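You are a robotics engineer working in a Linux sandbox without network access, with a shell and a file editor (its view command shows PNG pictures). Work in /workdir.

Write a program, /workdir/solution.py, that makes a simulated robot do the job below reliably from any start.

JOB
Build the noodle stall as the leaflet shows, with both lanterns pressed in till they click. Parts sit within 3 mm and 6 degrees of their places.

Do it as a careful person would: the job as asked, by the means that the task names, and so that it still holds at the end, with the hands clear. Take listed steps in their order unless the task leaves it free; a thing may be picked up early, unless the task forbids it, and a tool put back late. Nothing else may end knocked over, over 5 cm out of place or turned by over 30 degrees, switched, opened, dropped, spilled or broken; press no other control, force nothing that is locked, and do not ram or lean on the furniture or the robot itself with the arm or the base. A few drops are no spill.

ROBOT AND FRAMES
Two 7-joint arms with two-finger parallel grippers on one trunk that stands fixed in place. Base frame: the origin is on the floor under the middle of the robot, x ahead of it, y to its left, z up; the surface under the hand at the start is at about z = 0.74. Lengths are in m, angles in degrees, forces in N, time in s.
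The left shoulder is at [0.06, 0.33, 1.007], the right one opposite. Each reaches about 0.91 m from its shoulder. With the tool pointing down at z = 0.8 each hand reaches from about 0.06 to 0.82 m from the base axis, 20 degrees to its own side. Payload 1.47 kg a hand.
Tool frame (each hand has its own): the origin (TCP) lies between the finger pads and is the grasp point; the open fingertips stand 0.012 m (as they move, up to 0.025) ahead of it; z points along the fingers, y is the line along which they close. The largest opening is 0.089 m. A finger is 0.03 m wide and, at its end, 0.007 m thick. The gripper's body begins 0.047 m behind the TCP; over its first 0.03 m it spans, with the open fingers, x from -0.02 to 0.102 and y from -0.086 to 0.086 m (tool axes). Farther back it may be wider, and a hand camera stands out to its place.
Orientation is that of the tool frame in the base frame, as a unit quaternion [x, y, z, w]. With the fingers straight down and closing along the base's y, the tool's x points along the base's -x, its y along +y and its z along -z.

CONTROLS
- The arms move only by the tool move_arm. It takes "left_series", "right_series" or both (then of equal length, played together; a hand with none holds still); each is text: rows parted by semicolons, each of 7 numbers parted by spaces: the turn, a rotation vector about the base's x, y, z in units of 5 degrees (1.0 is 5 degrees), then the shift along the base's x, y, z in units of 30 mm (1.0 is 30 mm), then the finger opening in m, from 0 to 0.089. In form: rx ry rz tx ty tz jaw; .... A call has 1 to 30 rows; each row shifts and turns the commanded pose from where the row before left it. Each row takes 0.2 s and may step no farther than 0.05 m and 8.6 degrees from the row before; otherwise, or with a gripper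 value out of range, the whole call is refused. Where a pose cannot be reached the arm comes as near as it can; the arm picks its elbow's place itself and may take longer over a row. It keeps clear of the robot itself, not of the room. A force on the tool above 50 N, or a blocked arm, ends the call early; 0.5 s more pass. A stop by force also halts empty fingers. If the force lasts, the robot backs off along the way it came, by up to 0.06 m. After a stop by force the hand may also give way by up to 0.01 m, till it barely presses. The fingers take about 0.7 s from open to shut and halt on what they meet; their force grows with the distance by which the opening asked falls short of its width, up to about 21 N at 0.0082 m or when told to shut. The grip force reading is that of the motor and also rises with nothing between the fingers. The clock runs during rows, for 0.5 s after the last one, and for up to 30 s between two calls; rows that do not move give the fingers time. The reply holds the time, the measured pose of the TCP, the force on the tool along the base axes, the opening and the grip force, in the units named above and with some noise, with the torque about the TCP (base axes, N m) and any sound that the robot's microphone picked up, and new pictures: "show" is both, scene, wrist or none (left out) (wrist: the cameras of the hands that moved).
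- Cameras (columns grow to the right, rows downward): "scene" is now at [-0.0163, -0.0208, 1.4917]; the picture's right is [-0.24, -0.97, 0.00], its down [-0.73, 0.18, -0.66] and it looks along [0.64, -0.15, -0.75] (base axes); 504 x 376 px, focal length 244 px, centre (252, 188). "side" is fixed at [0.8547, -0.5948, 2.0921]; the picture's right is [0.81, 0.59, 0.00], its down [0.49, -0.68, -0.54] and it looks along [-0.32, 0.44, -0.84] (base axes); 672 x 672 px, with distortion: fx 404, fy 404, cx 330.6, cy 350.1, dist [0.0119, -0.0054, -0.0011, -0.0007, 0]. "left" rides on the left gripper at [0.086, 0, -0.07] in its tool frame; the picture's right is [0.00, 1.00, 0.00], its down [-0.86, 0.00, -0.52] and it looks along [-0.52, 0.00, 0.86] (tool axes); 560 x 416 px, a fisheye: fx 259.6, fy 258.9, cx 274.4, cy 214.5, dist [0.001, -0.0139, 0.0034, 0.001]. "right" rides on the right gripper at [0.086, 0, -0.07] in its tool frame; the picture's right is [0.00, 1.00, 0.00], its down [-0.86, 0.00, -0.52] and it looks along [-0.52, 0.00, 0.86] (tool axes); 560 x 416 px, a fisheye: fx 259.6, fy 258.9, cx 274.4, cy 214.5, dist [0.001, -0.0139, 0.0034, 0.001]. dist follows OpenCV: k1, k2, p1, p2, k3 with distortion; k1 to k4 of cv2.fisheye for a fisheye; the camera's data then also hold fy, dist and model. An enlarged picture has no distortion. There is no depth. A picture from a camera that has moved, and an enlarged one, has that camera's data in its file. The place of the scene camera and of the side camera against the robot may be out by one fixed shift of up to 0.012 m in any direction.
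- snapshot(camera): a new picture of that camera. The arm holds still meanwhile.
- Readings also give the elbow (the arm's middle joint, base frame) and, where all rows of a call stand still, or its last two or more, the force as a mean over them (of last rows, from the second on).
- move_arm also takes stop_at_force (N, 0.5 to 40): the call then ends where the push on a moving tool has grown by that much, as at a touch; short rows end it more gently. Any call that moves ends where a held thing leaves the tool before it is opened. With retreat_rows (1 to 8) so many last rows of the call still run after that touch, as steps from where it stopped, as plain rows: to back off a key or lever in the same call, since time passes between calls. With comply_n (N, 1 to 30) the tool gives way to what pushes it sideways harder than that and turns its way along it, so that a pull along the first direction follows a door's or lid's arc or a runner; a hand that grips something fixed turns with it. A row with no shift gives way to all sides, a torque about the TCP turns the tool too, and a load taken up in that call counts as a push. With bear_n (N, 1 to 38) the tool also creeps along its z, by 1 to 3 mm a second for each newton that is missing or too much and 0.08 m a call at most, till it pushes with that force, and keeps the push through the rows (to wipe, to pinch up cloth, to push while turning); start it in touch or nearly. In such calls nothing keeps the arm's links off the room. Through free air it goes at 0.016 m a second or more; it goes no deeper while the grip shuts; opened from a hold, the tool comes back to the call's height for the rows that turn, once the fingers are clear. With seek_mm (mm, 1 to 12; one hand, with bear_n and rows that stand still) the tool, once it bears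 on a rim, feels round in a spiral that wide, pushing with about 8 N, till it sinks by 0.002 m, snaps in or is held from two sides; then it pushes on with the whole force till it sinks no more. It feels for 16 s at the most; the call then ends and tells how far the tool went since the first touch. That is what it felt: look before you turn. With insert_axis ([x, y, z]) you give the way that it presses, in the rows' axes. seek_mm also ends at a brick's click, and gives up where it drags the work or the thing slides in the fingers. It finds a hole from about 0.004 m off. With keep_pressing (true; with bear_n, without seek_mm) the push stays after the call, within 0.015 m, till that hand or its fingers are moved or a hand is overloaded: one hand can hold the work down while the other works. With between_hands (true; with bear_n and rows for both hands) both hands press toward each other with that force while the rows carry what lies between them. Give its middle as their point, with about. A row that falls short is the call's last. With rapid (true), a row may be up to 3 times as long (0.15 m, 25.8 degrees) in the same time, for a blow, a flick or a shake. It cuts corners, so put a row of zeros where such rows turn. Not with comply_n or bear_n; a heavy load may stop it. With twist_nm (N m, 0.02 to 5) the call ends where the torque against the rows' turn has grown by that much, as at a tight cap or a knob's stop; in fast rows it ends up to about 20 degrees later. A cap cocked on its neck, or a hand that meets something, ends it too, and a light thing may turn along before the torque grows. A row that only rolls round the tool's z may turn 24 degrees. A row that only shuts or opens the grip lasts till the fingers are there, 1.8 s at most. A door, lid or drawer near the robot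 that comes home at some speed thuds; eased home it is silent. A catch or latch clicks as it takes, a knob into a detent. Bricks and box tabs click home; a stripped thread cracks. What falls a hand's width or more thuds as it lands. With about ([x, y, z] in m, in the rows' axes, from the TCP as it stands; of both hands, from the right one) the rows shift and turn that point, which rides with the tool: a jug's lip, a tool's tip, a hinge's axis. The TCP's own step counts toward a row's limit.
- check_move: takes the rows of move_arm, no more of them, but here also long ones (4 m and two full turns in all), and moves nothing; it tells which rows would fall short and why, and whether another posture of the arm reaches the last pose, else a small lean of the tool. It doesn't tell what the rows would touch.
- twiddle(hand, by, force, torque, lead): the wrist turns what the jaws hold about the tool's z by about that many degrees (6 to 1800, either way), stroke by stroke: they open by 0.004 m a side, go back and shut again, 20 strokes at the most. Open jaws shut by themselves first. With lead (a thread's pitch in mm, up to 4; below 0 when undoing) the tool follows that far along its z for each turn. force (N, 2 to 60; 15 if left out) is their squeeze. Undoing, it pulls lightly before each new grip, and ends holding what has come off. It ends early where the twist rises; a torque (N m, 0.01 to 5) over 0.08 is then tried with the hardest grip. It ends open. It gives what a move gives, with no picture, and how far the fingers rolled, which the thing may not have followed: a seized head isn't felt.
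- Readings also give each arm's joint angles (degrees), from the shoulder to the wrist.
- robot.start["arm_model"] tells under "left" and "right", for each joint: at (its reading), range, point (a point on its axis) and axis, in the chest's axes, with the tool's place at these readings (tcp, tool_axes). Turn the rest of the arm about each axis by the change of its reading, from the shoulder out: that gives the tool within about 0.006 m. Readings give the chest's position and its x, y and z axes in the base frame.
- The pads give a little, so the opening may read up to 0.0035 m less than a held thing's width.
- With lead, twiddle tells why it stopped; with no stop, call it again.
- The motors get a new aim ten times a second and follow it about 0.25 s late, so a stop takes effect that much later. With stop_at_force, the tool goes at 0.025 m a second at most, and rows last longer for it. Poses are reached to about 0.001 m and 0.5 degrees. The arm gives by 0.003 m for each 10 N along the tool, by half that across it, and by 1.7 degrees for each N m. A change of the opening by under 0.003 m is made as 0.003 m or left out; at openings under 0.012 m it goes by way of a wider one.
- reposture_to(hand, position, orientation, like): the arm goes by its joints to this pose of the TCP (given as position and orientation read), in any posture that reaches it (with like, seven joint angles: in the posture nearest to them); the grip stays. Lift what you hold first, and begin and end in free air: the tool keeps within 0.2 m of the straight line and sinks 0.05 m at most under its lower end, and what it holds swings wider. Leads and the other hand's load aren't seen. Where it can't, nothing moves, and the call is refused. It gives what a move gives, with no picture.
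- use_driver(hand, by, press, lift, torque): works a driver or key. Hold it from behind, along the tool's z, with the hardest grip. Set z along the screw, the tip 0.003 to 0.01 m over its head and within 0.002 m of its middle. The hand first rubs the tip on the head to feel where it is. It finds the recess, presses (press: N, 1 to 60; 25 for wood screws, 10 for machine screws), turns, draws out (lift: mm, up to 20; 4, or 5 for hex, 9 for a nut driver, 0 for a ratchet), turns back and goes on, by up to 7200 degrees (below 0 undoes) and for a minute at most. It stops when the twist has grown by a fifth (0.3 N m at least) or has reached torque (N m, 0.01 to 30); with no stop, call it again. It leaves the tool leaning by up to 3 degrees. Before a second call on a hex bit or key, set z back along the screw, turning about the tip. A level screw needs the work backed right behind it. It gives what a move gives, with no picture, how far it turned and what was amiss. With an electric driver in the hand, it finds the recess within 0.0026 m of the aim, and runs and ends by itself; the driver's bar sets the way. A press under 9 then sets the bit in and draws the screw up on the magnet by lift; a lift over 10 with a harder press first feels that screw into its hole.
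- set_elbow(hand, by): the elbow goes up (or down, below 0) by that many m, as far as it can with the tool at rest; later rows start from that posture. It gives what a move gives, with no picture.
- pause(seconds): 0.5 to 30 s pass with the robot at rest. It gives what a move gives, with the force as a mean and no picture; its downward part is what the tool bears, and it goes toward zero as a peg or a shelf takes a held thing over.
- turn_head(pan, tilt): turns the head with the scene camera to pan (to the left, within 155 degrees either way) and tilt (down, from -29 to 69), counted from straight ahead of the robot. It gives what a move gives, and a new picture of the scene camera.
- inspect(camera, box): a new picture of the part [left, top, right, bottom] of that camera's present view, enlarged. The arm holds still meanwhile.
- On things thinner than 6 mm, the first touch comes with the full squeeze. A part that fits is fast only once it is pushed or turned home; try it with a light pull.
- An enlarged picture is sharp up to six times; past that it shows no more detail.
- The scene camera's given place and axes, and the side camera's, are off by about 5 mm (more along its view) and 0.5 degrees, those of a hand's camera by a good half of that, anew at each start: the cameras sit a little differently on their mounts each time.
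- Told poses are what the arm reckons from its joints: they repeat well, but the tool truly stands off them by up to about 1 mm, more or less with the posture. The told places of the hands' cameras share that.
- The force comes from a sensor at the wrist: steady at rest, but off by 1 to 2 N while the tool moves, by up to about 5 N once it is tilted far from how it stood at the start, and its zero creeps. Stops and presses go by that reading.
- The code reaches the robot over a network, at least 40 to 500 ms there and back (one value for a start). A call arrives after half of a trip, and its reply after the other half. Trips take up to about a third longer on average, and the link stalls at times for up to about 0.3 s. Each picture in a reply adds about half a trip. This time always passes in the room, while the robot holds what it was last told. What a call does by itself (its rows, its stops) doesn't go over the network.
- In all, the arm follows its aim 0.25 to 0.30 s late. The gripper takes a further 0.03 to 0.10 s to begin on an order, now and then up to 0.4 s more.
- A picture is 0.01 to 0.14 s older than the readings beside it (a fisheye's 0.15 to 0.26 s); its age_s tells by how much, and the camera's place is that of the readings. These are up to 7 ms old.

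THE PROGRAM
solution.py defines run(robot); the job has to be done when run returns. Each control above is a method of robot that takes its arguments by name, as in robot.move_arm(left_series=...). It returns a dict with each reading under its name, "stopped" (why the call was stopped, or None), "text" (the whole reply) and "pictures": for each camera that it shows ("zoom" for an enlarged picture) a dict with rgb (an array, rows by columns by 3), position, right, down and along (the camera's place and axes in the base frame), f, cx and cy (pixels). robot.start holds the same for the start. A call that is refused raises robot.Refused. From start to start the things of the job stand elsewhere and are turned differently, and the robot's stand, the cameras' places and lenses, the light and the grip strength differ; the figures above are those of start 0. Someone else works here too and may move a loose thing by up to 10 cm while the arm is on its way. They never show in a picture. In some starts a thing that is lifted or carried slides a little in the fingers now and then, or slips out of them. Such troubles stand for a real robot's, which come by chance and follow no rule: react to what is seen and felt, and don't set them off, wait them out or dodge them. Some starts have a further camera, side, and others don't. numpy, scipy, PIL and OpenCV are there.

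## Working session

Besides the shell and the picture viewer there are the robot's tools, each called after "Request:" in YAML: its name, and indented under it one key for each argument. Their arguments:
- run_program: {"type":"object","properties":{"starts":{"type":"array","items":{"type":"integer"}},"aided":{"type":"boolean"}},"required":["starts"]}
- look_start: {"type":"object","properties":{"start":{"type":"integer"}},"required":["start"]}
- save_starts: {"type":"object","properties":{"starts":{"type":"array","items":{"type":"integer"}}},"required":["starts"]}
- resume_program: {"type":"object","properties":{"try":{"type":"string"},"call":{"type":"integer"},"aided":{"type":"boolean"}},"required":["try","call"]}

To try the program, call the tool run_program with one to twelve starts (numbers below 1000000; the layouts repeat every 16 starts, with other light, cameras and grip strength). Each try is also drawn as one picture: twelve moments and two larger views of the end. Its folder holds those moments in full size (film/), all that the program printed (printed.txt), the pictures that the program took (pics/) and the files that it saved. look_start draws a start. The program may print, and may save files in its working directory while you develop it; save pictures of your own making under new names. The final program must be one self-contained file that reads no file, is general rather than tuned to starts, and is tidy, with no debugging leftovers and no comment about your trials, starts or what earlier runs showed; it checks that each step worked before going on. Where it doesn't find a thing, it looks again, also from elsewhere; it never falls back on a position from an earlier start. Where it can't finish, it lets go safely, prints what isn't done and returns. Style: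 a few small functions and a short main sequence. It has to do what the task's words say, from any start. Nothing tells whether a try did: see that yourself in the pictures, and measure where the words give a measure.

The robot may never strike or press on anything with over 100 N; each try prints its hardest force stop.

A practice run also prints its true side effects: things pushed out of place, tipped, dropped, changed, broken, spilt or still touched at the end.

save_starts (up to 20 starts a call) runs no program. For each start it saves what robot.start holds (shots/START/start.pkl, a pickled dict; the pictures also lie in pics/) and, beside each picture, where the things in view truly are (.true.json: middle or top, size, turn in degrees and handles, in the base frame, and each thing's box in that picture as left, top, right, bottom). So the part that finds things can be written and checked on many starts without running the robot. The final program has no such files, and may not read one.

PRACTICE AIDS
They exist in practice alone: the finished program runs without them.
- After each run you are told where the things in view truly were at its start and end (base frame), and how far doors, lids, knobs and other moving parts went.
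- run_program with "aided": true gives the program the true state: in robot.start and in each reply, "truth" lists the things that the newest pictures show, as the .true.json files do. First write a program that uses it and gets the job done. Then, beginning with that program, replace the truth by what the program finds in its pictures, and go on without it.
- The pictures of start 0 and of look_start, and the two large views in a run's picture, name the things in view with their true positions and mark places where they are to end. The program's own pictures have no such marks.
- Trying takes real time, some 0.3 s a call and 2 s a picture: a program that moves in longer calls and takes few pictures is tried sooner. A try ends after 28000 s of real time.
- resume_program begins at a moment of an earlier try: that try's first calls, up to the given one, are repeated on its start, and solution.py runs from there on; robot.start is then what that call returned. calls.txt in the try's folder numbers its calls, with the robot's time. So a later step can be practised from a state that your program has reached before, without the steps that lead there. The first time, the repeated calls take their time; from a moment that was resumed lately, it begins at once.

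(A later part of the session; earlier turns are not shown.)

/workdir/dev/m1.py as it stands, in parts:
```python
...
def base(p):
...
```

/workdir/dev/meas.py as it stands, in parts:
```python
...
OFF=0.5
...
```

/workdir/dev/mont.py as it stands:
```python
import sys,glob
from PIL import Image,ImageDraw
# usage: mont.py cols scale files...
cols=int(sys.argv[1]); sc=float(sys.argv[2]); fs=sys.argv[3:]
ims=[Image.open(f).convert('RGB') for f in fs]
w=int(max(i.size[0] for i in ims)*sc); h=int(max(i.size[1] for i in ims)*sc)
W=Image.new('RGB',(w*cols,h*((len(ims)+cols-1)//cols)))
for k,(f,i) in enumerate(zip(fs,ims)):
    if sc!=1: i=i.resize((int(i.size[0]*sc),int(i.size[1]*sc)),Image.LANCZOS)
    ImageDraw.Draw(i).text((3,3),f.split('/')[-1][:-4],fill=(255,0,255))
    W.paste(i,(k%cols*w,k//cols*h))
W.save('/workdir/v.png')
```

Request:
run_program:
  starts: [15]

```text
start 15: the program ran to its end; ended at 54 s after 50 calls; force stops 0; side effects: none; picture: runs/006_start15/film.png
truly, at the start (base frame, m): stall post middle [0.68, -0.222, 0.817], turned -90.0 degrees; stall post middle [0.68, -0.282, 0.817], turned -90.0 degrees; stall post middle [0.68, -0.342, 0.817], turned -90.0 degrees; stall post middle [0.68, -0.402, 0.817], turned -90.0 degrees; peg stool middle [0.745, -0.337, 0.761], turned -36.0 degrees; peg stool middle [0.639, -0.276, 0.77], turned 153.0 degrees; peg stool middle [0.434, -0.338, 0.77], turned 0.0 degrees; menu wall middle [0.51, 0.243, 0.803], turned -90.0 degrees; window wall middle [0.462, 0.293, 0.788], turned -90.0 degrees; window wall middle [0.462, 0.193, 0.788], turned -90.0 degrees; counter block middle [0.474, -0.052, 0.775], turned -90.0 degrees; counter plank middle [0.415, -0.052, 0.762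], turned -90.0 degrees; noodle pot middle [0.435, 0.107, 0.764], turned 122.0 degrees; gable beam middle [0.565, -0.282, 0.774], turned 0.0 degrees; gable beam middle [0.515, -0.282, 0.774], turned 0.0 degrees; shop curtain middle [0.462, -0.327, 0.77], turned -90.0 degrees
truly, at the end (base frame, m): stall post middle [0.68, -0.222, 0.817], turned -90.0 degrees; stall post middle [0.68, -0.282, 0.817], turned -90.0 degrees; stall post middle [0.68, -0.342, 0.817], turned -90.0 degrees; stall post middle [0.68, -0.402, 0.817], turned -90.0 degrees; peg stool middle [0.745, -0.337, 0.761], turned -36.0 degrees; peg stool middle [0.639, -0.276, 0.77], turned 153.0 degrees; peg stool middle [0.434, -0.338, 0.77], turned 0.0 degrees; menu wall middle [0.51, 0.243, 0.803], turned -90.0 degrees; window wall middle [0.462, 0.293, 0.788], turned -90.0 degrees; window wall middle [0.462, 0.193, 0.788], turned -90.0 degrees; counter block middle [0.474, -0.052, 0.775], turned -90.0 degrees; counter plank middle [0.415, -0.052, 0.762], turned -90.0 degrees; noodle pot middle [0.435, 0.107, 0.764], turned 122.0 degrees; gable beam middle [0.565, -0.282, 0.774], turned 0.0 degrees; gable beam middle [0.515, -0.282, 0.774], turned 0.0 degrees; shop curtain middle [0.462, -0.327, 0.77], turned -90.0 degrees
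9.   0.   0.   0.   0. ] meas [-3.7 -8.6  0. ] [ 0.16  0.16 -0.  ] 2.6
f [ 0.  0. 10.  0.  0.  0.] cmd [-3.6 -9.  10.   0.   0.   0. ] meas [-3.6 -8.3 10. ] [ 0.16  0.   -0.  ] 2.6
f [  0.   0. -10.   0.   0.   0.] cmd [-3.6 -9.   0.   0.   0.   0. ] meas [-3.6 -8.7  0. ] [ 0.16  0.16 -0.  ] 2.6
g [ 0.3  0.  40.   0.   0.   0. ] cmd [-3.3 -9.  40.   0.   0.   0. ] meas [-3.2 -8.2 39.9] [ 0.08 -0.08 -0.16] 1.2
g [  0.3   0.  -40.    0.    0.    0. ] cmd [-3. -9.  0.  0.  0.  0.] meas [-3.3 -8.9 -0.3] [ 0.16  0.   -0.  ] 1.2
g [ 0.3  0.  40.   0.   0.   0. ] cmd [-2.7 -9.  40.   0.   0.   0. ] meas [-3.  -8.8 40.6] [ 0.08 -0.08  0.  ] 1.2
g [  0.3   0.  -40.    0.    0.    0. ] cmd [-2.4 -9.   0.   0.   0.   0. ] meas [-2.6 -8.3  0.4] [ 0.16  0.   -0.  ] 1.2
h [ 0.3  0.  20.   0.   0.   0. ] cmd [-2.1 -9.  20.   0.   0.   0. ] meas [-1.9 -8.6 20.1] [ 0.08 -0.08 -0.16] 1.4
h [  0.3   0.  -20.    0.    0.    0. ] cmd [-1.8 -9.   0.   0.   0.   0. ] meas [-2.  -9.   0.2] [ 0.16  0.   -0.  ] 1.4
i [0.  0.  0.  0.  0.2 0. ] cmd [-1.8 -9.   0.   0.   0.2  0. ] meas [-2.  -8.8  0.5] [ 0.08 -0.08  0.  ] 0.8
i [0.  0.  0.  0.  0.2 0. ] cmd [-1.8 -9.   0.   0.   0.4  0. ] meas [-1.8 -9.   0.6] [ 0.08  0.4  -0.16] 0.8
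i [0.  0.  0.  0.  0.2 0. ] cmd [-1.8 -9.   0.   0.   0.6  0. ] meas [-1.9 -8.8  0.4] [ 0.08  0.41 -0.  ] 0.8
i [0.  0.  0.  0.  0.2 0. ] cmd [-1.8 -9.   0.   0.   0.8  0. ] meas [-1.9 -8.8  0.5] [ 0.08  0.41 -0.  ] 0.8
i [0.  0.  0.  0.  0.2 0. ] cmd [-1.8 -9.   0.   0.   1.   0. ] meas [-1.7 -8.8  0.4] [ 0.24  0.89 -0.  ] 0.8
i [0.  0.  0.  0.  0.2 0. ] cmd [-1.8 -9.   0.   0.   1.2  0. ] meas [-1.8 -8.8  0.5] [ 0.24  0.89 -0.  ] 0.8
j [0.  0.  0.  0.  0.  0.3] cmd [-1.8 -9.   0.   0.   1.2  0.3] meas [-1.8 -8.8  0.5] [ 0.24  0.89 -0.  ] 0.8
j [0.  0.  0.  0.  0.  0.3] cmd [-1.8 -9.   0.   0.   1.2  0.6] meas [-1.8 -8.8  0.5] [0.24 0.89 0.48] 0.8
j [0.  0.  0.  0.  0.  0.3] cmd [-1.8 -9.   0.   0.   1.2  0.9] meas [-1.7 -8.8  0.5] [0.24 0.89 0.97] 0.8
j [0.  0.  0.  0.  0.  0.3] cmd [-1.8 -9.   0.   0.   1.2  1.2] meas [-1.8 -8.9  0.4] [0.24 0.89 0.97] 0.8
k [0. 0. 0. 0. 0. 0.] cmd [-1.8 -9.   0.   0.   1.2  1.2] meas [-1.8 -8.8  0.4] [0.24 0.89 0.97] 1.4
k [0. 0. 0. 0. 0. 0.] cmd [-1.8 -9.   0.   0.   1.2  1.2] meas [-1.7 -8.9  0.4] [0.24 0.89 0.97] 1.4
l [0. 0. 0. 0. 0. 0.] cmd [-1.8 -9.   0.   0.   1.2  1.2] meas [-2.  -8.9 -4.9] [0.24 1.06 0.97] 1.4
m [0. 0. 0. 0. 0. 0.] cmd [-1.8 -9.   0.   0.   1.2  1.2] meas [-1.9 -9.  -4.9] [0.24 0.89 0.97] 0.8
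```

```bash
cd /workdir; head -n 24 $(ls -d runs/* | tail -1)/printed.txt
```

```text
a [0.3 0.  0.  0.  0.  0. ] cmd [0.3 0.  0.  0.  0.  0. ] meas [0.3 0.  0.2] [ 0.16  0.16 -0.  ] 0.9
a [0.3 0.  0.  0.  0.  0. ] cmd [0.6 0.  0.  0.  0.  0. ] meas [0.3 0.  0.2] [ 0.16  0.   -0.  ] 0.8
a [0.3 0.  0.  0.  0.  0. ] cmd [0.9 0.  0.  0.  0.  0. ] meas [ 1.5 -0.2  0. ] [0. 0. 0.] 0.8
a [0.3 0.  0.  0.  0.  0. ] cmd [1.2 0.  0.  0.  0.  0. ] meas [1.4 0.1 0. ] [ 0.16  0.16 -0.  ] 0.8
a [0.3 0.  0.  0.  0.  0. ] cmd [1.5 0.  0.  0.  0.  0. ] meas [1.4 0.1 0. ] [ 0.16  0.   -0.  ] 0.8
a [0.3 0.  0.  0.  0.  0. ] cmd [1.8 0.  0.  0.  0.  0. ] meas [1.4 0.1 0. ] [ 0.16  0.   -0.  ] 0.8
a [0.3 0.  0.  0.  0.  0. ] cmd [2.1 0.  0.  0.  0.  0. ] meas [ 2.4 -0.1  0. ] [ 0.16  0.   -0.  ] 0.8
a [0.3 0.  0.  0.  0.  0. ] cmd [2.4 0.  0.  0.  0.  0. ] meas [2.3 0.  0. ] [ 0.16  0.16 -0.  ] 0.8
b [0.  0.6 0.  0.  0.  0. ] cmd [2.4 0.6 0.  0.  0.  0. ] meas [2.5 0.7 0.3] [ 0.16  0.   -0.  ] 0.8
b [0.  0.6 0.  0.  0.  0. ] cmd [2.4 1.2 0.  0.  0.  0. ] meas [2.5 2.  0.2] [0. 0. 0.] 0.8
b [0.  0.6 0.  0.  0.  0. ] cmd [2.4 1.8 0.  0.  0.  0. ] meas [2.5 1.9 0.1] [ 0.16  0.   -0.  ] 0.8
b [0.  0.6 0.  0.  0.  0. ] cmd [2.4 2.4 0.  0.  0.  0. ] meas [2.4 3.  0.3] [0. 0. 0.] 0.8
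b [0.  0.6 0.  0.  0.  0. ] cmd [2.4 3.  0.  0.  0.  0. ] meas [2.4 2.9 0.2] [ 0.16  0.   -0.  ] 0.8
c [-1.5  0.   0.   0.   0.   0. ] cmd [0.9 3.  0.  0.  0.  0. ] meas [1.3 3.9 0.1] [0. 0. 0.] 0.8
c [-1.5  0.   0.   0.   0.   0. ] cmd [-0.6  3.   0.   0.   0.   0. ] meas [-0.6  3.4 -0.2] [ 0.16  0.16 -0.  ] 0.9
c [-1.5  0.   0.   0.   0.   0. ] cmd [-2.1  3.   0.   0.   0.   0. ] meas [-1.7  3.6 -0.1] [ 0.16  0.   -0.  ] 0.7
c [-1.5  0.   0.   0.   0.   0. ] cmd [-3.6  3.   0.   0.   0.   0. ] meas [-2.9  3.7 -0.3] [ 0.16  0.   -0.  ] 0.9
d [ 0. -3.  0.  0.  0.  0.] cmd [-3.6  0.   0.   0.   0.   0. ] meas [-3.3  0.3 -0.1] [ 0.16  0.   -0.  ] 0.8
d [ 0. -3.  0.  0.  0.  0.] cmd [-3.6 -3.   0.   0.   0.   0. ] meas [-3.6 -2.9 -0.2] [ 0.16  0.   -0.  ] 0.8
d [ 0. -3.  0.  0.  0.  0.] cmd [-3.6 -6.   0.   0.   0.   0. ] meas [-3.7 -5.7 -0.3] [ 0.16  0.16 -0.  ] 0.7
d [ 0. -3.  0.  0.  0.  0.] cmd [-3.6 -9.   0.   0.   0.   0. ] meas [-3.8 -8.7 -0.2] [ 0.16  0.   -0.  ] 0.9
e [ 0.  0. 10.  0.  0.  0.] cmd [-3.6 -9.  10.   0.   0.   0. ] meas [-3.5 -9.   9.9] [ 0.16  0.   -0.  ] 0.8
e [  0.   0. -10.   0.   0.   0.] cmd [-3.6 -9.   0.   0.   0.   0. ] meas [-3.8 -8.5  0.1] [-0.    0.16 -0.  ] 0.8
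e [ 0.  0. 10.  0.  0.  0.] cmd [-3.6 -9.  10.   0.   0.   0. ] meas [-3.3 -8.9 10.3] [ 0.16 -0.   -0.08] 0.8
```

```bash
cd /workdir
cat > dev/explib.py <<'E'
import numpy as np, time
from scipy.spatial.transform import Rotation as Rot
DOWN=np.array([[-1.,0,0],[0,1,0],[0,0,-1]])
def rz(a): return Rot.from_euler('z',a,degrees=True).as_matrix()
def ry(a): return Rot.from_euler('y',a,degrees=True).as_matrix()
def rx(a): return Rot.from_euler('x',a,degrees=True).as_matrix()
class Hand:
    def __init__(s,robot,name):
        s.robot,s.name=robot,name; s.read(robot.start); s.jaw=0.089; s.sync()
        s.cp=np.array([0.086,0,-0.07]); s.cR=np.array([[0,-0.8564,-0.5162],[1,0,0],[0,-0.5162,0.8564]])
        s.cam={k:v for k,v in robot.start['pictures'][name].items() if k!='rgb'}
    def sync(s): s.cmp,s.cmR=s.p.copy(),s.R.copy()
    def read(s,r):
        s.r=r; s.p=np.array(r[s.name+'_position']); s.R=Rot.from_quat(r[s.name+'_orientation']).as_matrix()
    def rows(s,p,R,jaw=None,step=0.045,astep=8):
        d=np.array(p)-s.cmp; w=Rot.from_matrix(R@s.cmR.T).as_rotvec(degrees=True)
        n=int(max(1,np.ceil(np.linalg.norm(d)/step),np.ceil(np.linalg.norm(w)/astep)))
        s.cmp,s.cmR=np.array(p,float),R
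        return [list(w/n/5)+list(d/n/0.03)+[s.jaw if jaw is None else jaw]]*n
    def run(s,rows,**kw):
        for i in range(0,len(rows),30):
            t=';'.join(' '.join('%.5f'%v for v in r) for r in rows[i:i+30])
            r=s.robot.move_arm(**{s.name+'_series':t},**kw); s.read(r); s.jaw=rows[i:i+30][-1][6]
            if r['stopped']: print('stopped',r['stopped']); s.sync(); break
        return r
    def go(s,p,R=None,jaw=None,step=0.045,**kw):
        R=s.cmR if R is None else R
        r=s.run(s.rows(p,R,jaw,step),**kw)
        e=s.p-np.array(p); a=np.linalg.norm(Rot.from_matrix(R@s.R.T).as_rotvec(degrees=True))
        if np.linalg.norm(e)>0.002 or a>1: print('  miss',np.round(e*1000,1),round(a,2),[l for l in r['text'].split('\n') if 'reach' in l]); s.sync()
        return r
    def grip(s,w): return s.run([[0]*6+[w]])
    def st(s): return [s.r[s.name+k] for k in('_position','_contact_force','_wrist_torque','_gripper_width','_gripper_force')]+[s.r['clock']]
    def px(s,X):
        c=s.cR.T@(s.R.T@(np.array(X)-s.p)-s.cp); th=np.arctan2(np.hypot(c[0],c[1]),c[2]); k=s.cam['dist']
        td=th*(1+k[0]*th**2+k[1]*th**4+k[2]*th**6+k[3]*th**8); u=c[:2]/max(np.hypot(c[0],c[1]),1e-9)*td
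        return np.array([s.cam['cx']+s.cam['f']*u[0],s.cam['cy']+s.cam['fy']*u[1]]),np.linalg.norm(c)
    def zoom(s,X,half):
        c,d=s.px(X); w=max(35,s.cam['f']*np.arctan(half/d)); h=w
        b=[int(np.clip(v,0,m)) for v,m in zip([c[0]-w,c[1]-h,c[0]+w,c[1]+h],[560,416,560,416])]
        return s.robot.inspect(camera=s.name,box=b)
    def campose(s,X,dist,az,el,off=None):
        off=58.92-el if off is None else off
        along=rz(az)@np.array([np.cos(np.radians(el)),0,-np.sin(np.radians(el))])
        C=np.array(X)-along*dist
        e2=el+off
        al=rz(az)@np.array([np.cos(np.radians(e2)),0,-np.sin(np.radians(e2))]); right=rz(az)@np.array([0,1.,0])
        Rc=np.c_[right,np.cross(al,right),al]; R=Rot.from_matrix(Rc@s.cR.T).as_matrix()
        return C-R@s.cp,R
    def post(s,p,R,like):
        r=s.robot.reposture_to(hand=s.name,position=list(p),orientation=list(Rot.from_matrix(R).as_quat()),like=like); s.read(r); s.sync()
        print('post',r[s.name+'_joint angles'],r['clock'],s.p)
E
cat > dev/e5.py <<'E'
def run(robot):
    H=Hand(robot,'right'); L=Hand(robot,'left')
    H.post([0.45,-0.35,1.05],rz(180)@DOWN,[0,0,0,110,0,75,0])
    B=np.array([0.455,-0.207,0.767])
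    L.post([0.40,0.0,1.05],rz(-90)@DOWN,[40,0,0,110,0,75,-130])
    for az,el,off in [(-90,60,0),(-90,50,-15),(-130,65,0),(-90,75,0)]:
        L.go(*L.campose(B,0.3,az,el,off)); L.zoom(B,0.13)
    S=np.array([0.42,-0.2,1.0])
    L.go([0.40,0.05,1.05]); L.go(*L.campose(S,0.27,-90,0,12)); 
    def lz(X,h): r=L.zoom(X,h); print('   pic',r['pictures']['zoom']['f'])
    H.go(S,rz(180)@DOWN); lz(S+[0.02,0,0.09],0.17); print('G',H.st(),H.r['right_orientation'])
    lz(S+[0,0,0.01],0.05)
    for w in(0.089,0.04,0.012):
        H.go(S,rz(90)@DOWN,jaw=w); H.grip(w); lz(S+[0,0,0.06],0.12); print('G',H.st(),H.r['right_orientation'])
    H.go(S,rz(270-1)@DOWN,jaw=0.04); lz(S+[0,0,0.09],0.17); print('G',H.st(),H.r['right_orientation'])
    H.go(S,rz(180)@DOWN)
    def show(name,p,yaw,w,c,half,low,under=False,side=None):
        p=np.array(p); up=np.r_[p[:2],0.98]
        H.go(up,rz(yaw)@DOWN,jaw=w); H.go(p+[0,0,0.03]); H.go(p,step=0.01); H.grip(0); print(name,H.st())
        H.go(p+[0,0,0.03],step=0.01); H.go(up); X=S+[0,0,c]
        H.go(S,rz(180)@DOWN); lz(X,half); print(H.st())
        H.zoom(X,half)
        if low: lz(S+[low[0],0,low[1]],0.02)
        if under:
            H.go(S+[0,0,0.0],rx(60)@rz(180)@DOWN); lz(S+rx(60)@[0,0,c],half)
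            H.go(S,rz(180)@DOWN)
        H.go(S,rz(90)@DOWN); lz(S+[0,0,c if side is None else side],half if side is None else 0.04)
        H.go(S,rz(180)@DOWN)
        H.go(up,rz(yaw)@DOWN); H.go(p+[0,0,0.03]); H.go(p,step=0.01,stop_at_force=4); H.grip(w); H.go(up)
    show('gable',[0.365,-0.432,0.799],90,0.035,-0.025,0.08,(0.05,-0.04),True)
    show('block',[0.324,-0.202,0.806],90,0.04,-0.03,0.08,(0.06,-0.055),False)
    show('plank',[0.265,-0.202,0.778],90,0.055,-0.015,0.11,None,True)
    show('pot',[0.274,-0.421,0.785],180,0.04,-0.022,0.025,None)
    show('post',[0.53,-0.432,0.87],180,0.03,-0.05,0.08,(0,-0.115))
    show('curtain',[0.312,-0.477,0.798],90,0.025,-0.028,0.1,None,False,-0.03)
    show('stool',[0.489,-0.373,0.803],230,0.04,-0.033,0.028,None)
E
cat dev/explib.py dev/e5.py > solution.py
```

```text
(no output)
```

Request:
run_program:
  starts: [5]

```text
start 5: the program ran to its end; ended at 240 s after 155 calls; force stops 1, the hardest at 63 N; side effects: none; picture: runs/007_start5/film.png
truly, at the start (base frame, m): stall post middle [0.53, -0.372, 0.817], turned -90.0 degrees; stall post middle [0.53, -0.432, 0.817], turned -90.0 degrees; stall post middle [0.53, -0.492, 0.817], turned -90.0 degrees; stall post middle [0.53, -0.552, 0.817], turned -90.0 degrees; peg stool middle [0.489, -0.373, 0.77], turned -19.0 degrees; peg stool middle [0.651, -0.517, 0.761], turned -69.0 degrees; peg stool middle [0.547, -0.62, 0.77], turned -47.0 degrees; menu wall middle [0.36, 0.093, 0.803], turned -90.0 degrees; window wall middle [0.312, 0.143, 0.788], turned -90.0 degrees; window wall middle [0.312, 0.043, 0.788], turned -90.0 degrees; counter block middle [0.324, -0.202, 0.775], turned -90.0 degrees; counter plank middle [0.265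, -0.202, 0.762], turned -90.0 degrees; noodle pot middle [0.274, -0.421, 0.764], turned 101.0 degrees; gable beam middle [0.415, -0.432, 0.774], turned 0.0 degrees; gable beam middle [0.365, -0.432, 0.774], turned 0.0 degrees; shop curtain middle [0.312, -0.477, 0.77], turned -90.0 degrees
truly, at the end (base frame, m): stall post middle [0.53, -0.372, 0.817], turned -90.0 degrees; stall post middle [0.53, -0.432, 0.817], turned -90.0 degrees; stall post middle [0.53, -0.492, 0.817], turned -90.0 degrees; stall post middle [0.53, -0.552, 0.817], turned -90.0 degrees; peg stool middle [0.489, -0.373, 0.77], turned -19.0 degrees; peg stool middle [0.651, -0.517, 0.761], turned -69.0 degrees; peg stool middle [0.547, -0.62, 0.77], turned -47.0 degrees; menu wall middle [0.36, 0.093, 0.803], turned -90.0 degrees; window wall middle [0.312, 0.143, 0.788], turned -90.0 degrees; window wall middle [0.312, 0.043, 0.788], turned -90.0 degrees; counter block middle [0.324, -0.202, 0.775], turned -90.0 degrees; counter plank middle [0.265, -0.201, 0.762], turned -90.0 degrees; noodle pot middle [0.275, -0.42, 0.764], turned 101.0 degrees; gable beam middle [0.415, -0.432, 0.774], turned 0.0 degrees; gable beam middle [0.365, -0.432, 0.774], turned 0.0 degrees; shop curtain middle [0.312, -0.477, 0.77], turned -90.0 degrees
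1], [0.02, -0.07, 0.0], 0.0396, 0.1, 29.8] [0.713, 0.702, -0.002, 0.003]
gable [[0.364, -0.4316, 0.7993], [0.2, -0.2, 0.2], [0.02, 0.0, 0.0], 0.014, 28.0, 40.6]
   pic 936.7
[[0.4196, -0.1996, 1.0], [-0.5, 0.1, -0.1], [-0.01, -0.08, 0.0], 0.014, 28.4, 46.7]
   pic 1652.5
   pic 840.7
   pic 936.7
stopped stopped in row 4 (right hand): the force on the tool changed by as much as was asked; the commanded pose now lies on the row's line, as far along as the tool got
  miss [-0.5  0.6  2.8] 0.27 []
block [[0.3239, -0.2024, 0.8061], [0.1, -0.2, 0.8], [-0.03, -0.02, -0.01], 0.022, 27.8, 74.2]
   pic 941.5
[[0.4201, -0.1991, 1.0006], [0.0, 0.1, -0.4], [-0.02, -0.01, 0.0], 0.022, 28.2, 80.3]
   pic 1700.8
   pic 941.5
stopped stopped in row 4 (right hand): the force on the tool changed by as much as was asked; the commanded pose now lies on the row's line, as far along as the tool got
  miss [ 0.  -0.2 12.6] 0.14 []
plank [[0.2651, -0.2017, 0.7782], [0.0, -0.1, 0.7], [0.0, -0.02, 0.0], 0.036, 27.9, 101.4]
   pic 622.0
[[0.4195, -0.1993, 1.0006], [-0.3, 0.2, 0.0], [-0.03, -0.06, 0.0], 0.036, 27.7, 107.4]
   pic 598.8
   pic 622.0
pot [[0.2744, -0.4204, 0.7857], [-0.1, -0.1, 0.4], [0.04, -0.04, 0.0], 0.0232, 27.5, 135.7]
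   pic 1660.0
[[0.4196, -0.2007, 1.0007], [-0.5, -0.1, 0.2], [0.01, -0.08, 0.0], 0.0232, 27.9, 141.4]
   pic 1660.0
post [[0.5308, -0.4311, 0.87], [-0.3, -0.3, 0.4], [0.03, -0.06, 0.0], 0.012, 27.8, 163.7]
   pic 1021.4
[[0.4202, -0.1989, 1.0004], [-0.5, -0.1, 0.0], [0.02, -0.08, 0.0], 0.012, 28.0, 168.2]
   pic 1959.7
   pic 1021.4
curtain [[0.3122, -0.4769, 0.7987], [0.1, -0.1, 0.3], [0.01, -0.01, 0.0], 0.006, 26.7, 189.8]
   pic 737.6
[[0.4207, -0.1992, 1.0011], [-0.2, -0.2, 0.5], [0.03, -0.05, 0.0], 0.006, 27.1, 195.9]
   pic 1695.6
  miss [3.  0.7 4.4] 0.69 []
stopped stopped in row 4 (right hand): the force on the tool passed its limit at 63 N (the readings are from after the stop); the commanded pose is now the measured one
  miss [15.  -4.1 31.6] 4.68 []
stool [[0.505, -0.376, 0.8348], [-1.2, 0.3, 5.7], [-0.01, -0.3, 0.01], 0.0, 23.0, 220.7]
  miss [1.8 0.2 1.6] 0.23 []
  miss [-2.7  0.2 -3. ] 0.57 []
   pic 1708.7
[[0.4204, -0.1992, 0.9996], [0.0, 0.0, -0.1], [0.01, -0.01, 0.0], 0.0, 22.6, 225.3]
   pic 1708.7
  miss [ 4.6 -0.9  4.7] 0.62 []
stopped stopped in row 2 (right hand): the force on the tool changed by as much as was asked; the commanded pose now lies on the row's line, as far along as the tool got
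  miss [ 5.7 -0.4 34.3] 0.82 []
```

```bash
cd /workdir; head -n 22 runs/007_start5/printed.txt | cut -c1-220; F=($(ls runs/007_start5/pics/*zoom.png)); echo ${#F[@]} ${F[@]##*/};  python3 dev/mont.py 3 1 ${F[@]:4:6}; cp v.png v1.png; python3 dev/mont.py 5 0.75 ${F[@]:10:25}
```

```text
post [-1.7, -17.3, -1.1, 121.0, -0.3, 76.1, -2.6] 3.8 [ 0.4502 -0.35    1.0497]
post [-9.0, 85.0, 130.8, 97.3, -77.3, 129.1, -175.2] 7.1 [3.9980e-01 1.0000e-04 1.0507e+00]
  miss [-47.9 119.5  78.8] 0.84 ['left hand out of reach, approached as far as the arm can: row 1 (row 1: joint 7 at its end (1 is at the shoulder); short by 0.017 m and 0.0 degrees)']
  miss [-45.9  96.8  63.3] 23.76 ['left hand out of reach, approached as far as the arm can: row 1 (row 1: joint 7 at its end (1 is at the shoulder); short by 0.028 m and 5.0 degrees)']
  miss [-77.2 145.4  70.9] 40.88 ['left hand out of reach, approached as far as the arm can: row 1 (row 1: joint 7 at its end (1 is at the shoulder); short by 0.03 m and 7.0 degrees)']
  miss [-44.8 165.8  62.9] 16.19 ['left hand out of reach, approached as far as the arm can: row 1 (row 1: joint 7 at its end (1 is at the shoulder); short by 0.034 m and 3.0 degrees)']
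  miss [-13.3  58.3  23.3] 30.43 ['left hand out of reach, approached as far as the arm can: row 3 (row 3: joint 7 at its end (1 is at the shoulder); short by 0.014 m and 7.0 degrees)']
   pic 390.8
G [[0.4198, -0.2, 0.9999], [0.0, -0.3, -0.1], [0.04, -0.01, 0.0], 0.0888, 0.1, 15.4] [1.0, -0.002, -0.003, 0.0]
   pic 1334.0
   pic 573.7
G [[0.4195, -0.2001, 1.0001], [-0.1, 0.3, 0.2], [-0.05, -0.02, 0.0], 0.0888, 0.0, 19.8] [0.708, -0.706, -0.003, -0.004]
   pic 573.7
G [[0.4195, -0.2001, 1.0001], [-0.3, 0.3, 0.1], [-0.06, -0.04, 0.0], 0.0396, 0.0, 22.1] [0.708, -0.706, -0.003, -0.004]
   pic 573.7
G [[0.4195, -0.2001, 1.0001], [-0.2, 0.3, 0.2], [-0.05, -0.03, 0.0], 0.0116, 0.1, 24.3] [0.708, -0.706, -0.003, -0.004]
   pic 399.1
G [[0.4197, -0.2, 1.0004], [-0.4, -0.2, 0.1], [0.02, -0.07, 0.0], 0.0396, 0.1, 29.8] [0.713, 0.702, -0.002, 0.003]
gable [[0.364, -0.4316, 0.7993], [0.2, -0.2, 0.2], [0.02, 0.0, 0.0], 0.014, 28.0, 40.6]
   pic 936.7
[[0.4196, -0.1996, 1.0], [-0.5, 0.1, -0.1], [-0.01, -0.08, 0.0], 0.014, 28.4, 46.7]
   pic 1652.5
36 005_zoom.png 007_zoom.png 009_zoom.png 011_zoom.png 016_zoom.png 017_zoom.png 021_zoom.png 024_zoom.png 028_zoom.png 031_zoom.png 042_zoom.png 043_zoom.png 044_zoom.png 047_zoom.png 051_zoom.png 069_zoom.png 070_zoom.png 071_zoom.png 073_zoom.png 091_zoom.png 092_zoom.png 095_zoom.png 098_zoom.png 116_zoom.png 117_zoom.png 119_zoom.png 135_zoom.png 137_zoom.png 138_zoom.png 140_zoom.png 156_zoom.png 157_zoom.png 160_zoom.png 176_zoom.png 177_zoom.png 179_zoom.png
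```

View /workdir/v1.png

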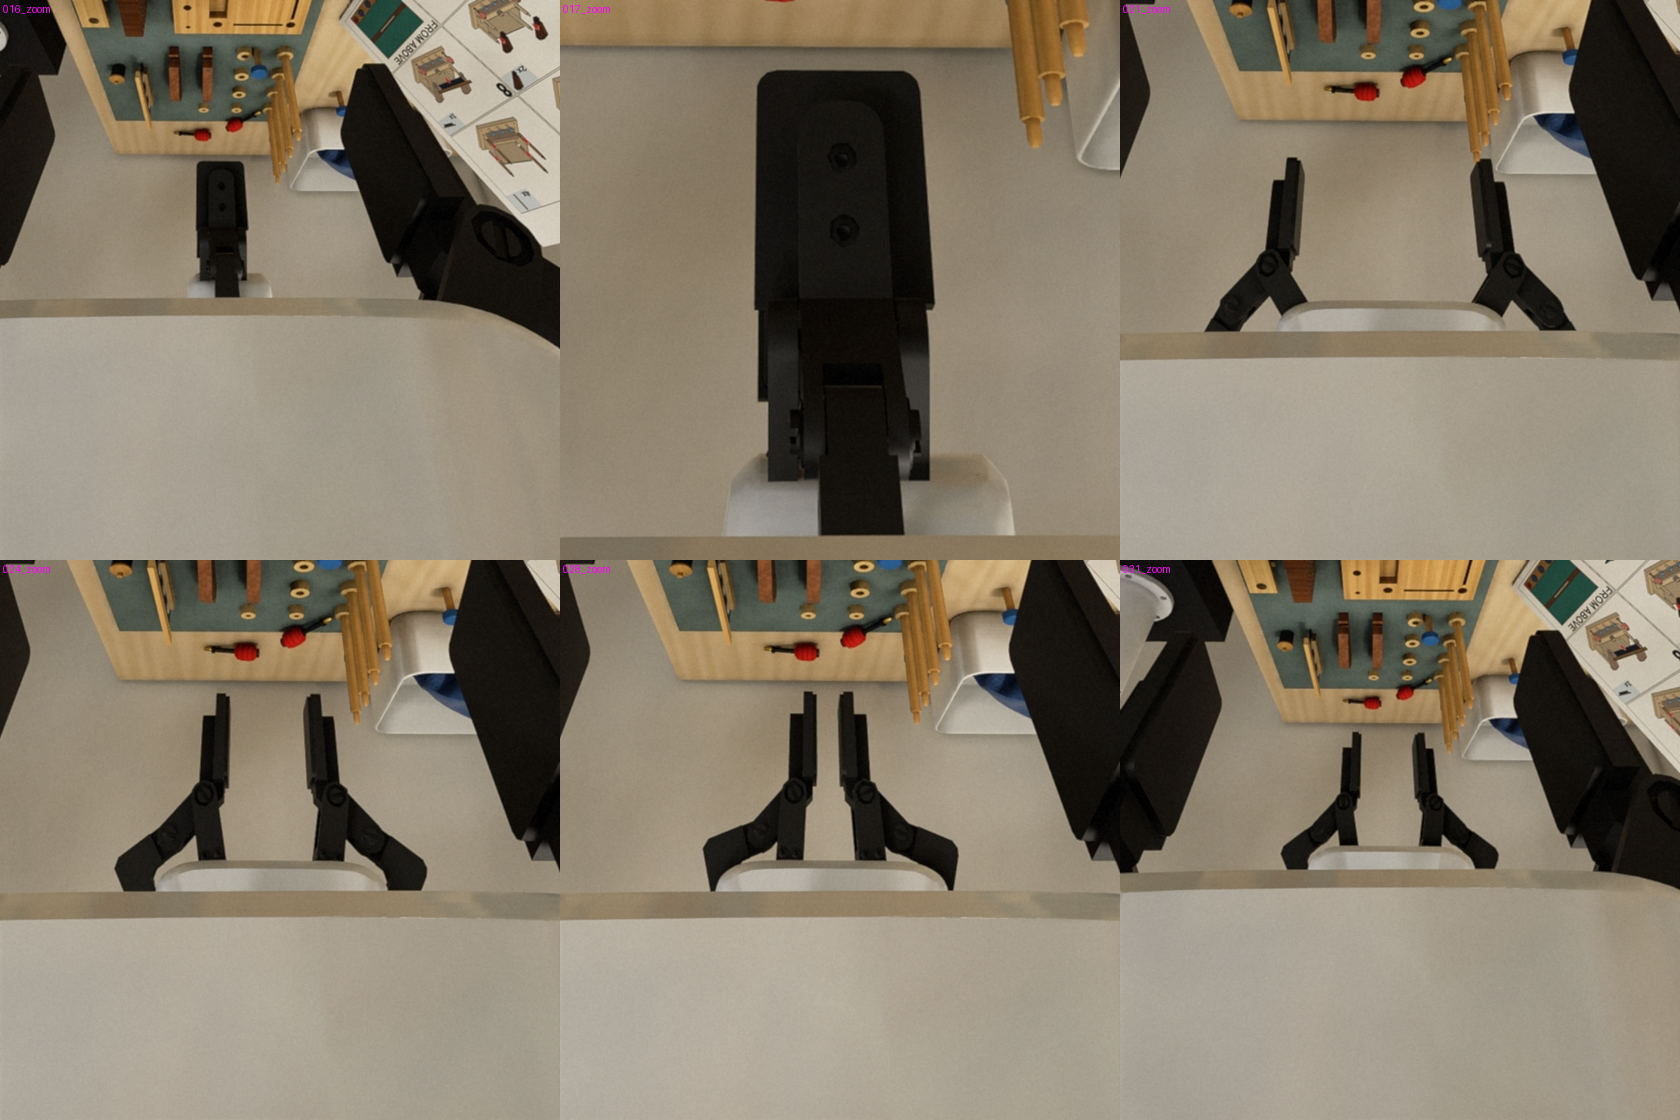

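View /workdir/v.png

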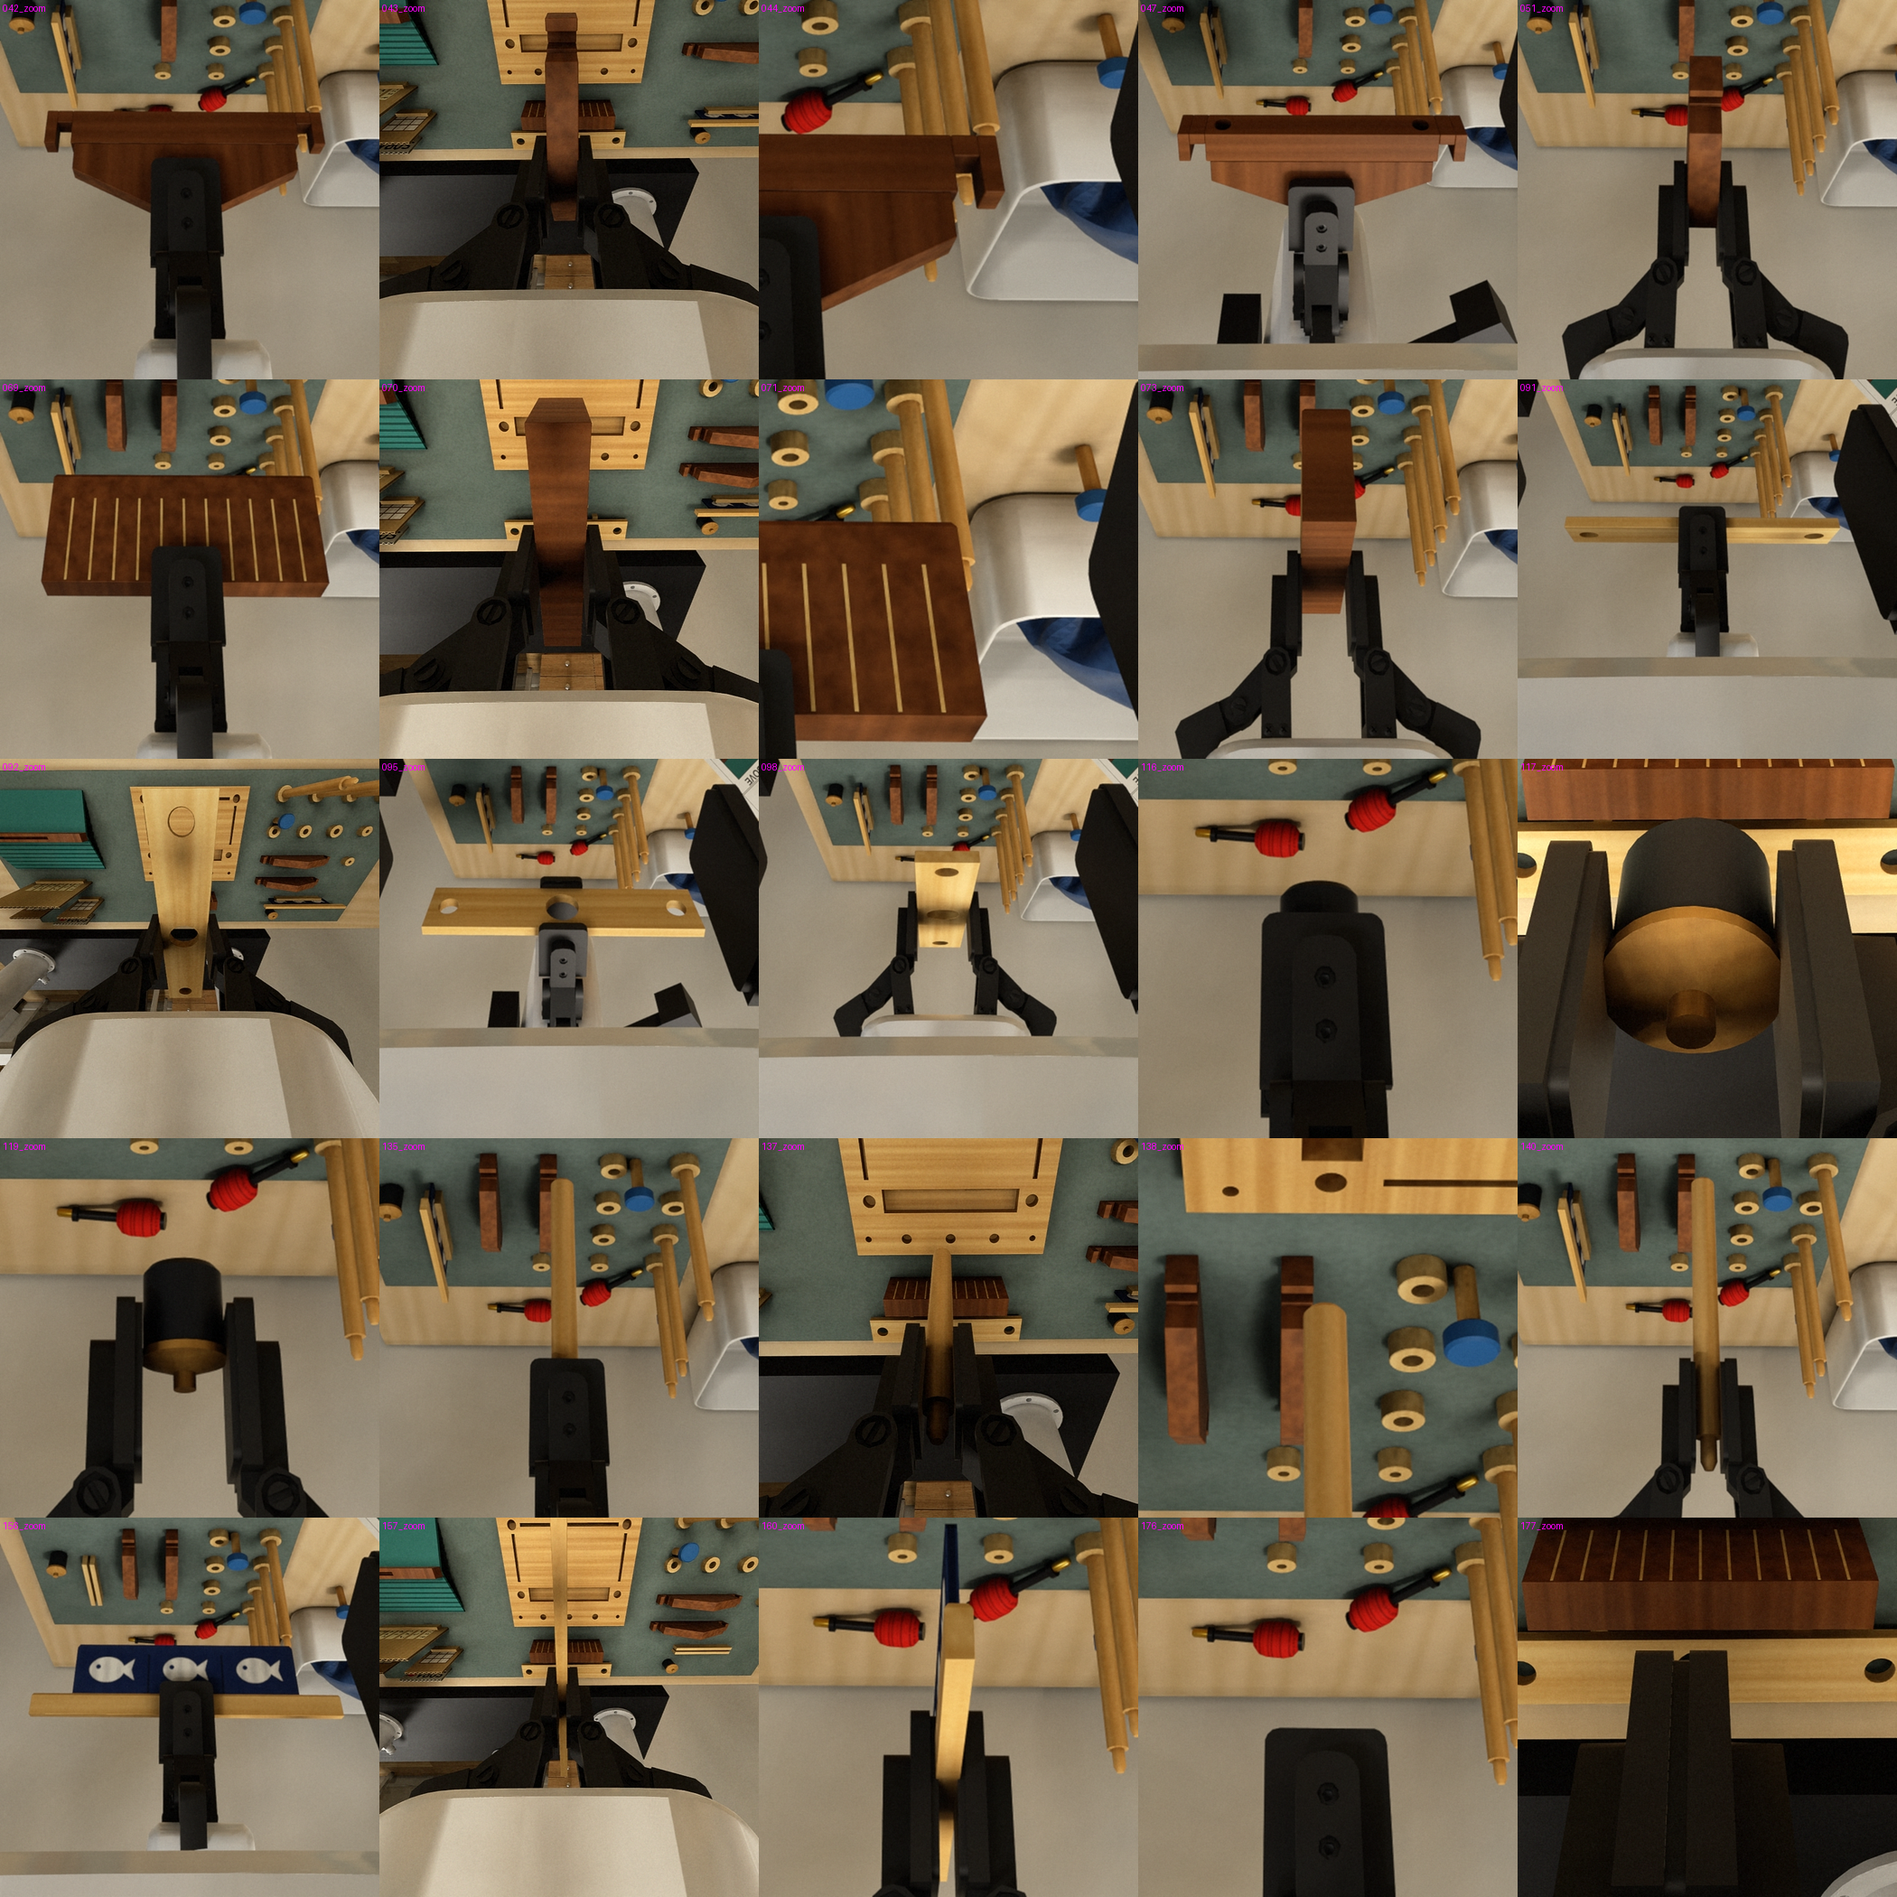

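```bash
cd /workdir && cat > dev/e6.py <<'E'
def run(robot):
    H=Hand(robot,'right'); L=Hand(robot,'left')
    H.post([0.40,-0.5,1.0],rz(180)@DOWN,[0,0,0,110,0,75,0])
    for X,az in (([0.385,-0.688,0.748],180),([0.49,-0.60,0.755],135)):
        H.go(*H.campose(X,0.26,az,80)); H.zoom(X,0.055)
    X=[0.385,-0.688,0.748]
    H.go(*H.campose(X,0.17,260,50)); H.zoom(X,0.05)
    H.go([0.40,-0.5,1.0],rz(180)@DOWN)
    X=[0.547,-0.62,0.77]; H.go(*H.campose(X,0.27,10,35,5)) if 0 else None
    H.go([0.42,-0.3,1.05],rz(90)@DOWN)
    S=np.array([0.42,0.10,1.05])
    H.go(*H.campose(S+[0,0,0.08],0.36,90,0,0))
    def lz(X,h): r=H.zoom(X,h)
    L.go(S,rz(90)@DOWN); L.go(S,rz(180)@DOWN); lz(S+[0.0,0,0.12],0.19); print('G',L.st(),L.r['left_orientation'])
    for w in(0.089,0.04,0.006):
        L.go(S,rz(90)@DOWN,jaw=w); L.grip(w); lz(S+[0,0,0.08],0.13); print('G',L.st(),L.r['left_orientation'])
    L.go(S,rz(180)@DOWN)
    H.go(*H.campose(S+[0,0,-0.04],0.30,90,0,0))
    def show(name,p,yaw,w,c,half,low,under=False):
        p=np.array(p); up=np.r_[p[:2],1.0]
        L.go(up,rz(yaw)@DOWN,jaw=w); L.go(p+[0,0,0.03]); L.go(p,step=0.01,stop_at_force=10); L.grip(0); print(name,L.st())
        L.go(p+[0,0,0.03],step=0.01); L.go(up); X=S+[0,0,c]
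        L.go(S,rz(180)@DOWN); lz(X,half); print(L.st())
        L.zoom(X,half)
        if under:
            L.go(S,rx(-60)@rz(180)@DOWN); lz(S+rx(-60)@[0,0,c],half)
            L.go(S,rz(180)@DOWN)
        L.go(S,rz(90)@DOWN); lz(S+[0,0,low[0]],low[1])
        L.go(up,rz(yaw)@DOWN); L.go(p+[0,0,0.03]); L.go(p,step=0.01,stop_at_force=6); L.grip(w); L.go(up)
    show('roof',[0.465,0.085,0.8155],90,0.03,-0.04,0.12,(-0.04,0.1),True)
    show('menu',[0.36,0.093,0.852],90,0.02,-0.05,0.08,(-0.09,0.03))
    show('win',[0.312,0.043,0.83],90,0.02,-0.045,0.05,(-0.07,0.03))
    show('sign',[0.264,0.093,0.806],90,0.02,-0.035,0.05,(-0.04,0.03))
    L.go([0.35,0.4,1.1])
    H.go([0.45,-0.3,1.05],rz(180)@DOWN)
    X=[0.547,-0.62,0.77]
    H.go(*H.campose(X,0.25,300,35,10)); H.zoom(X,0.035)
    H.go(*H.campose(X,0.25,290,80)); H.zoom(X,0.035)
E
cat dev/explib.py dev/e6.py > solution.py
```

```text
(no output)
```

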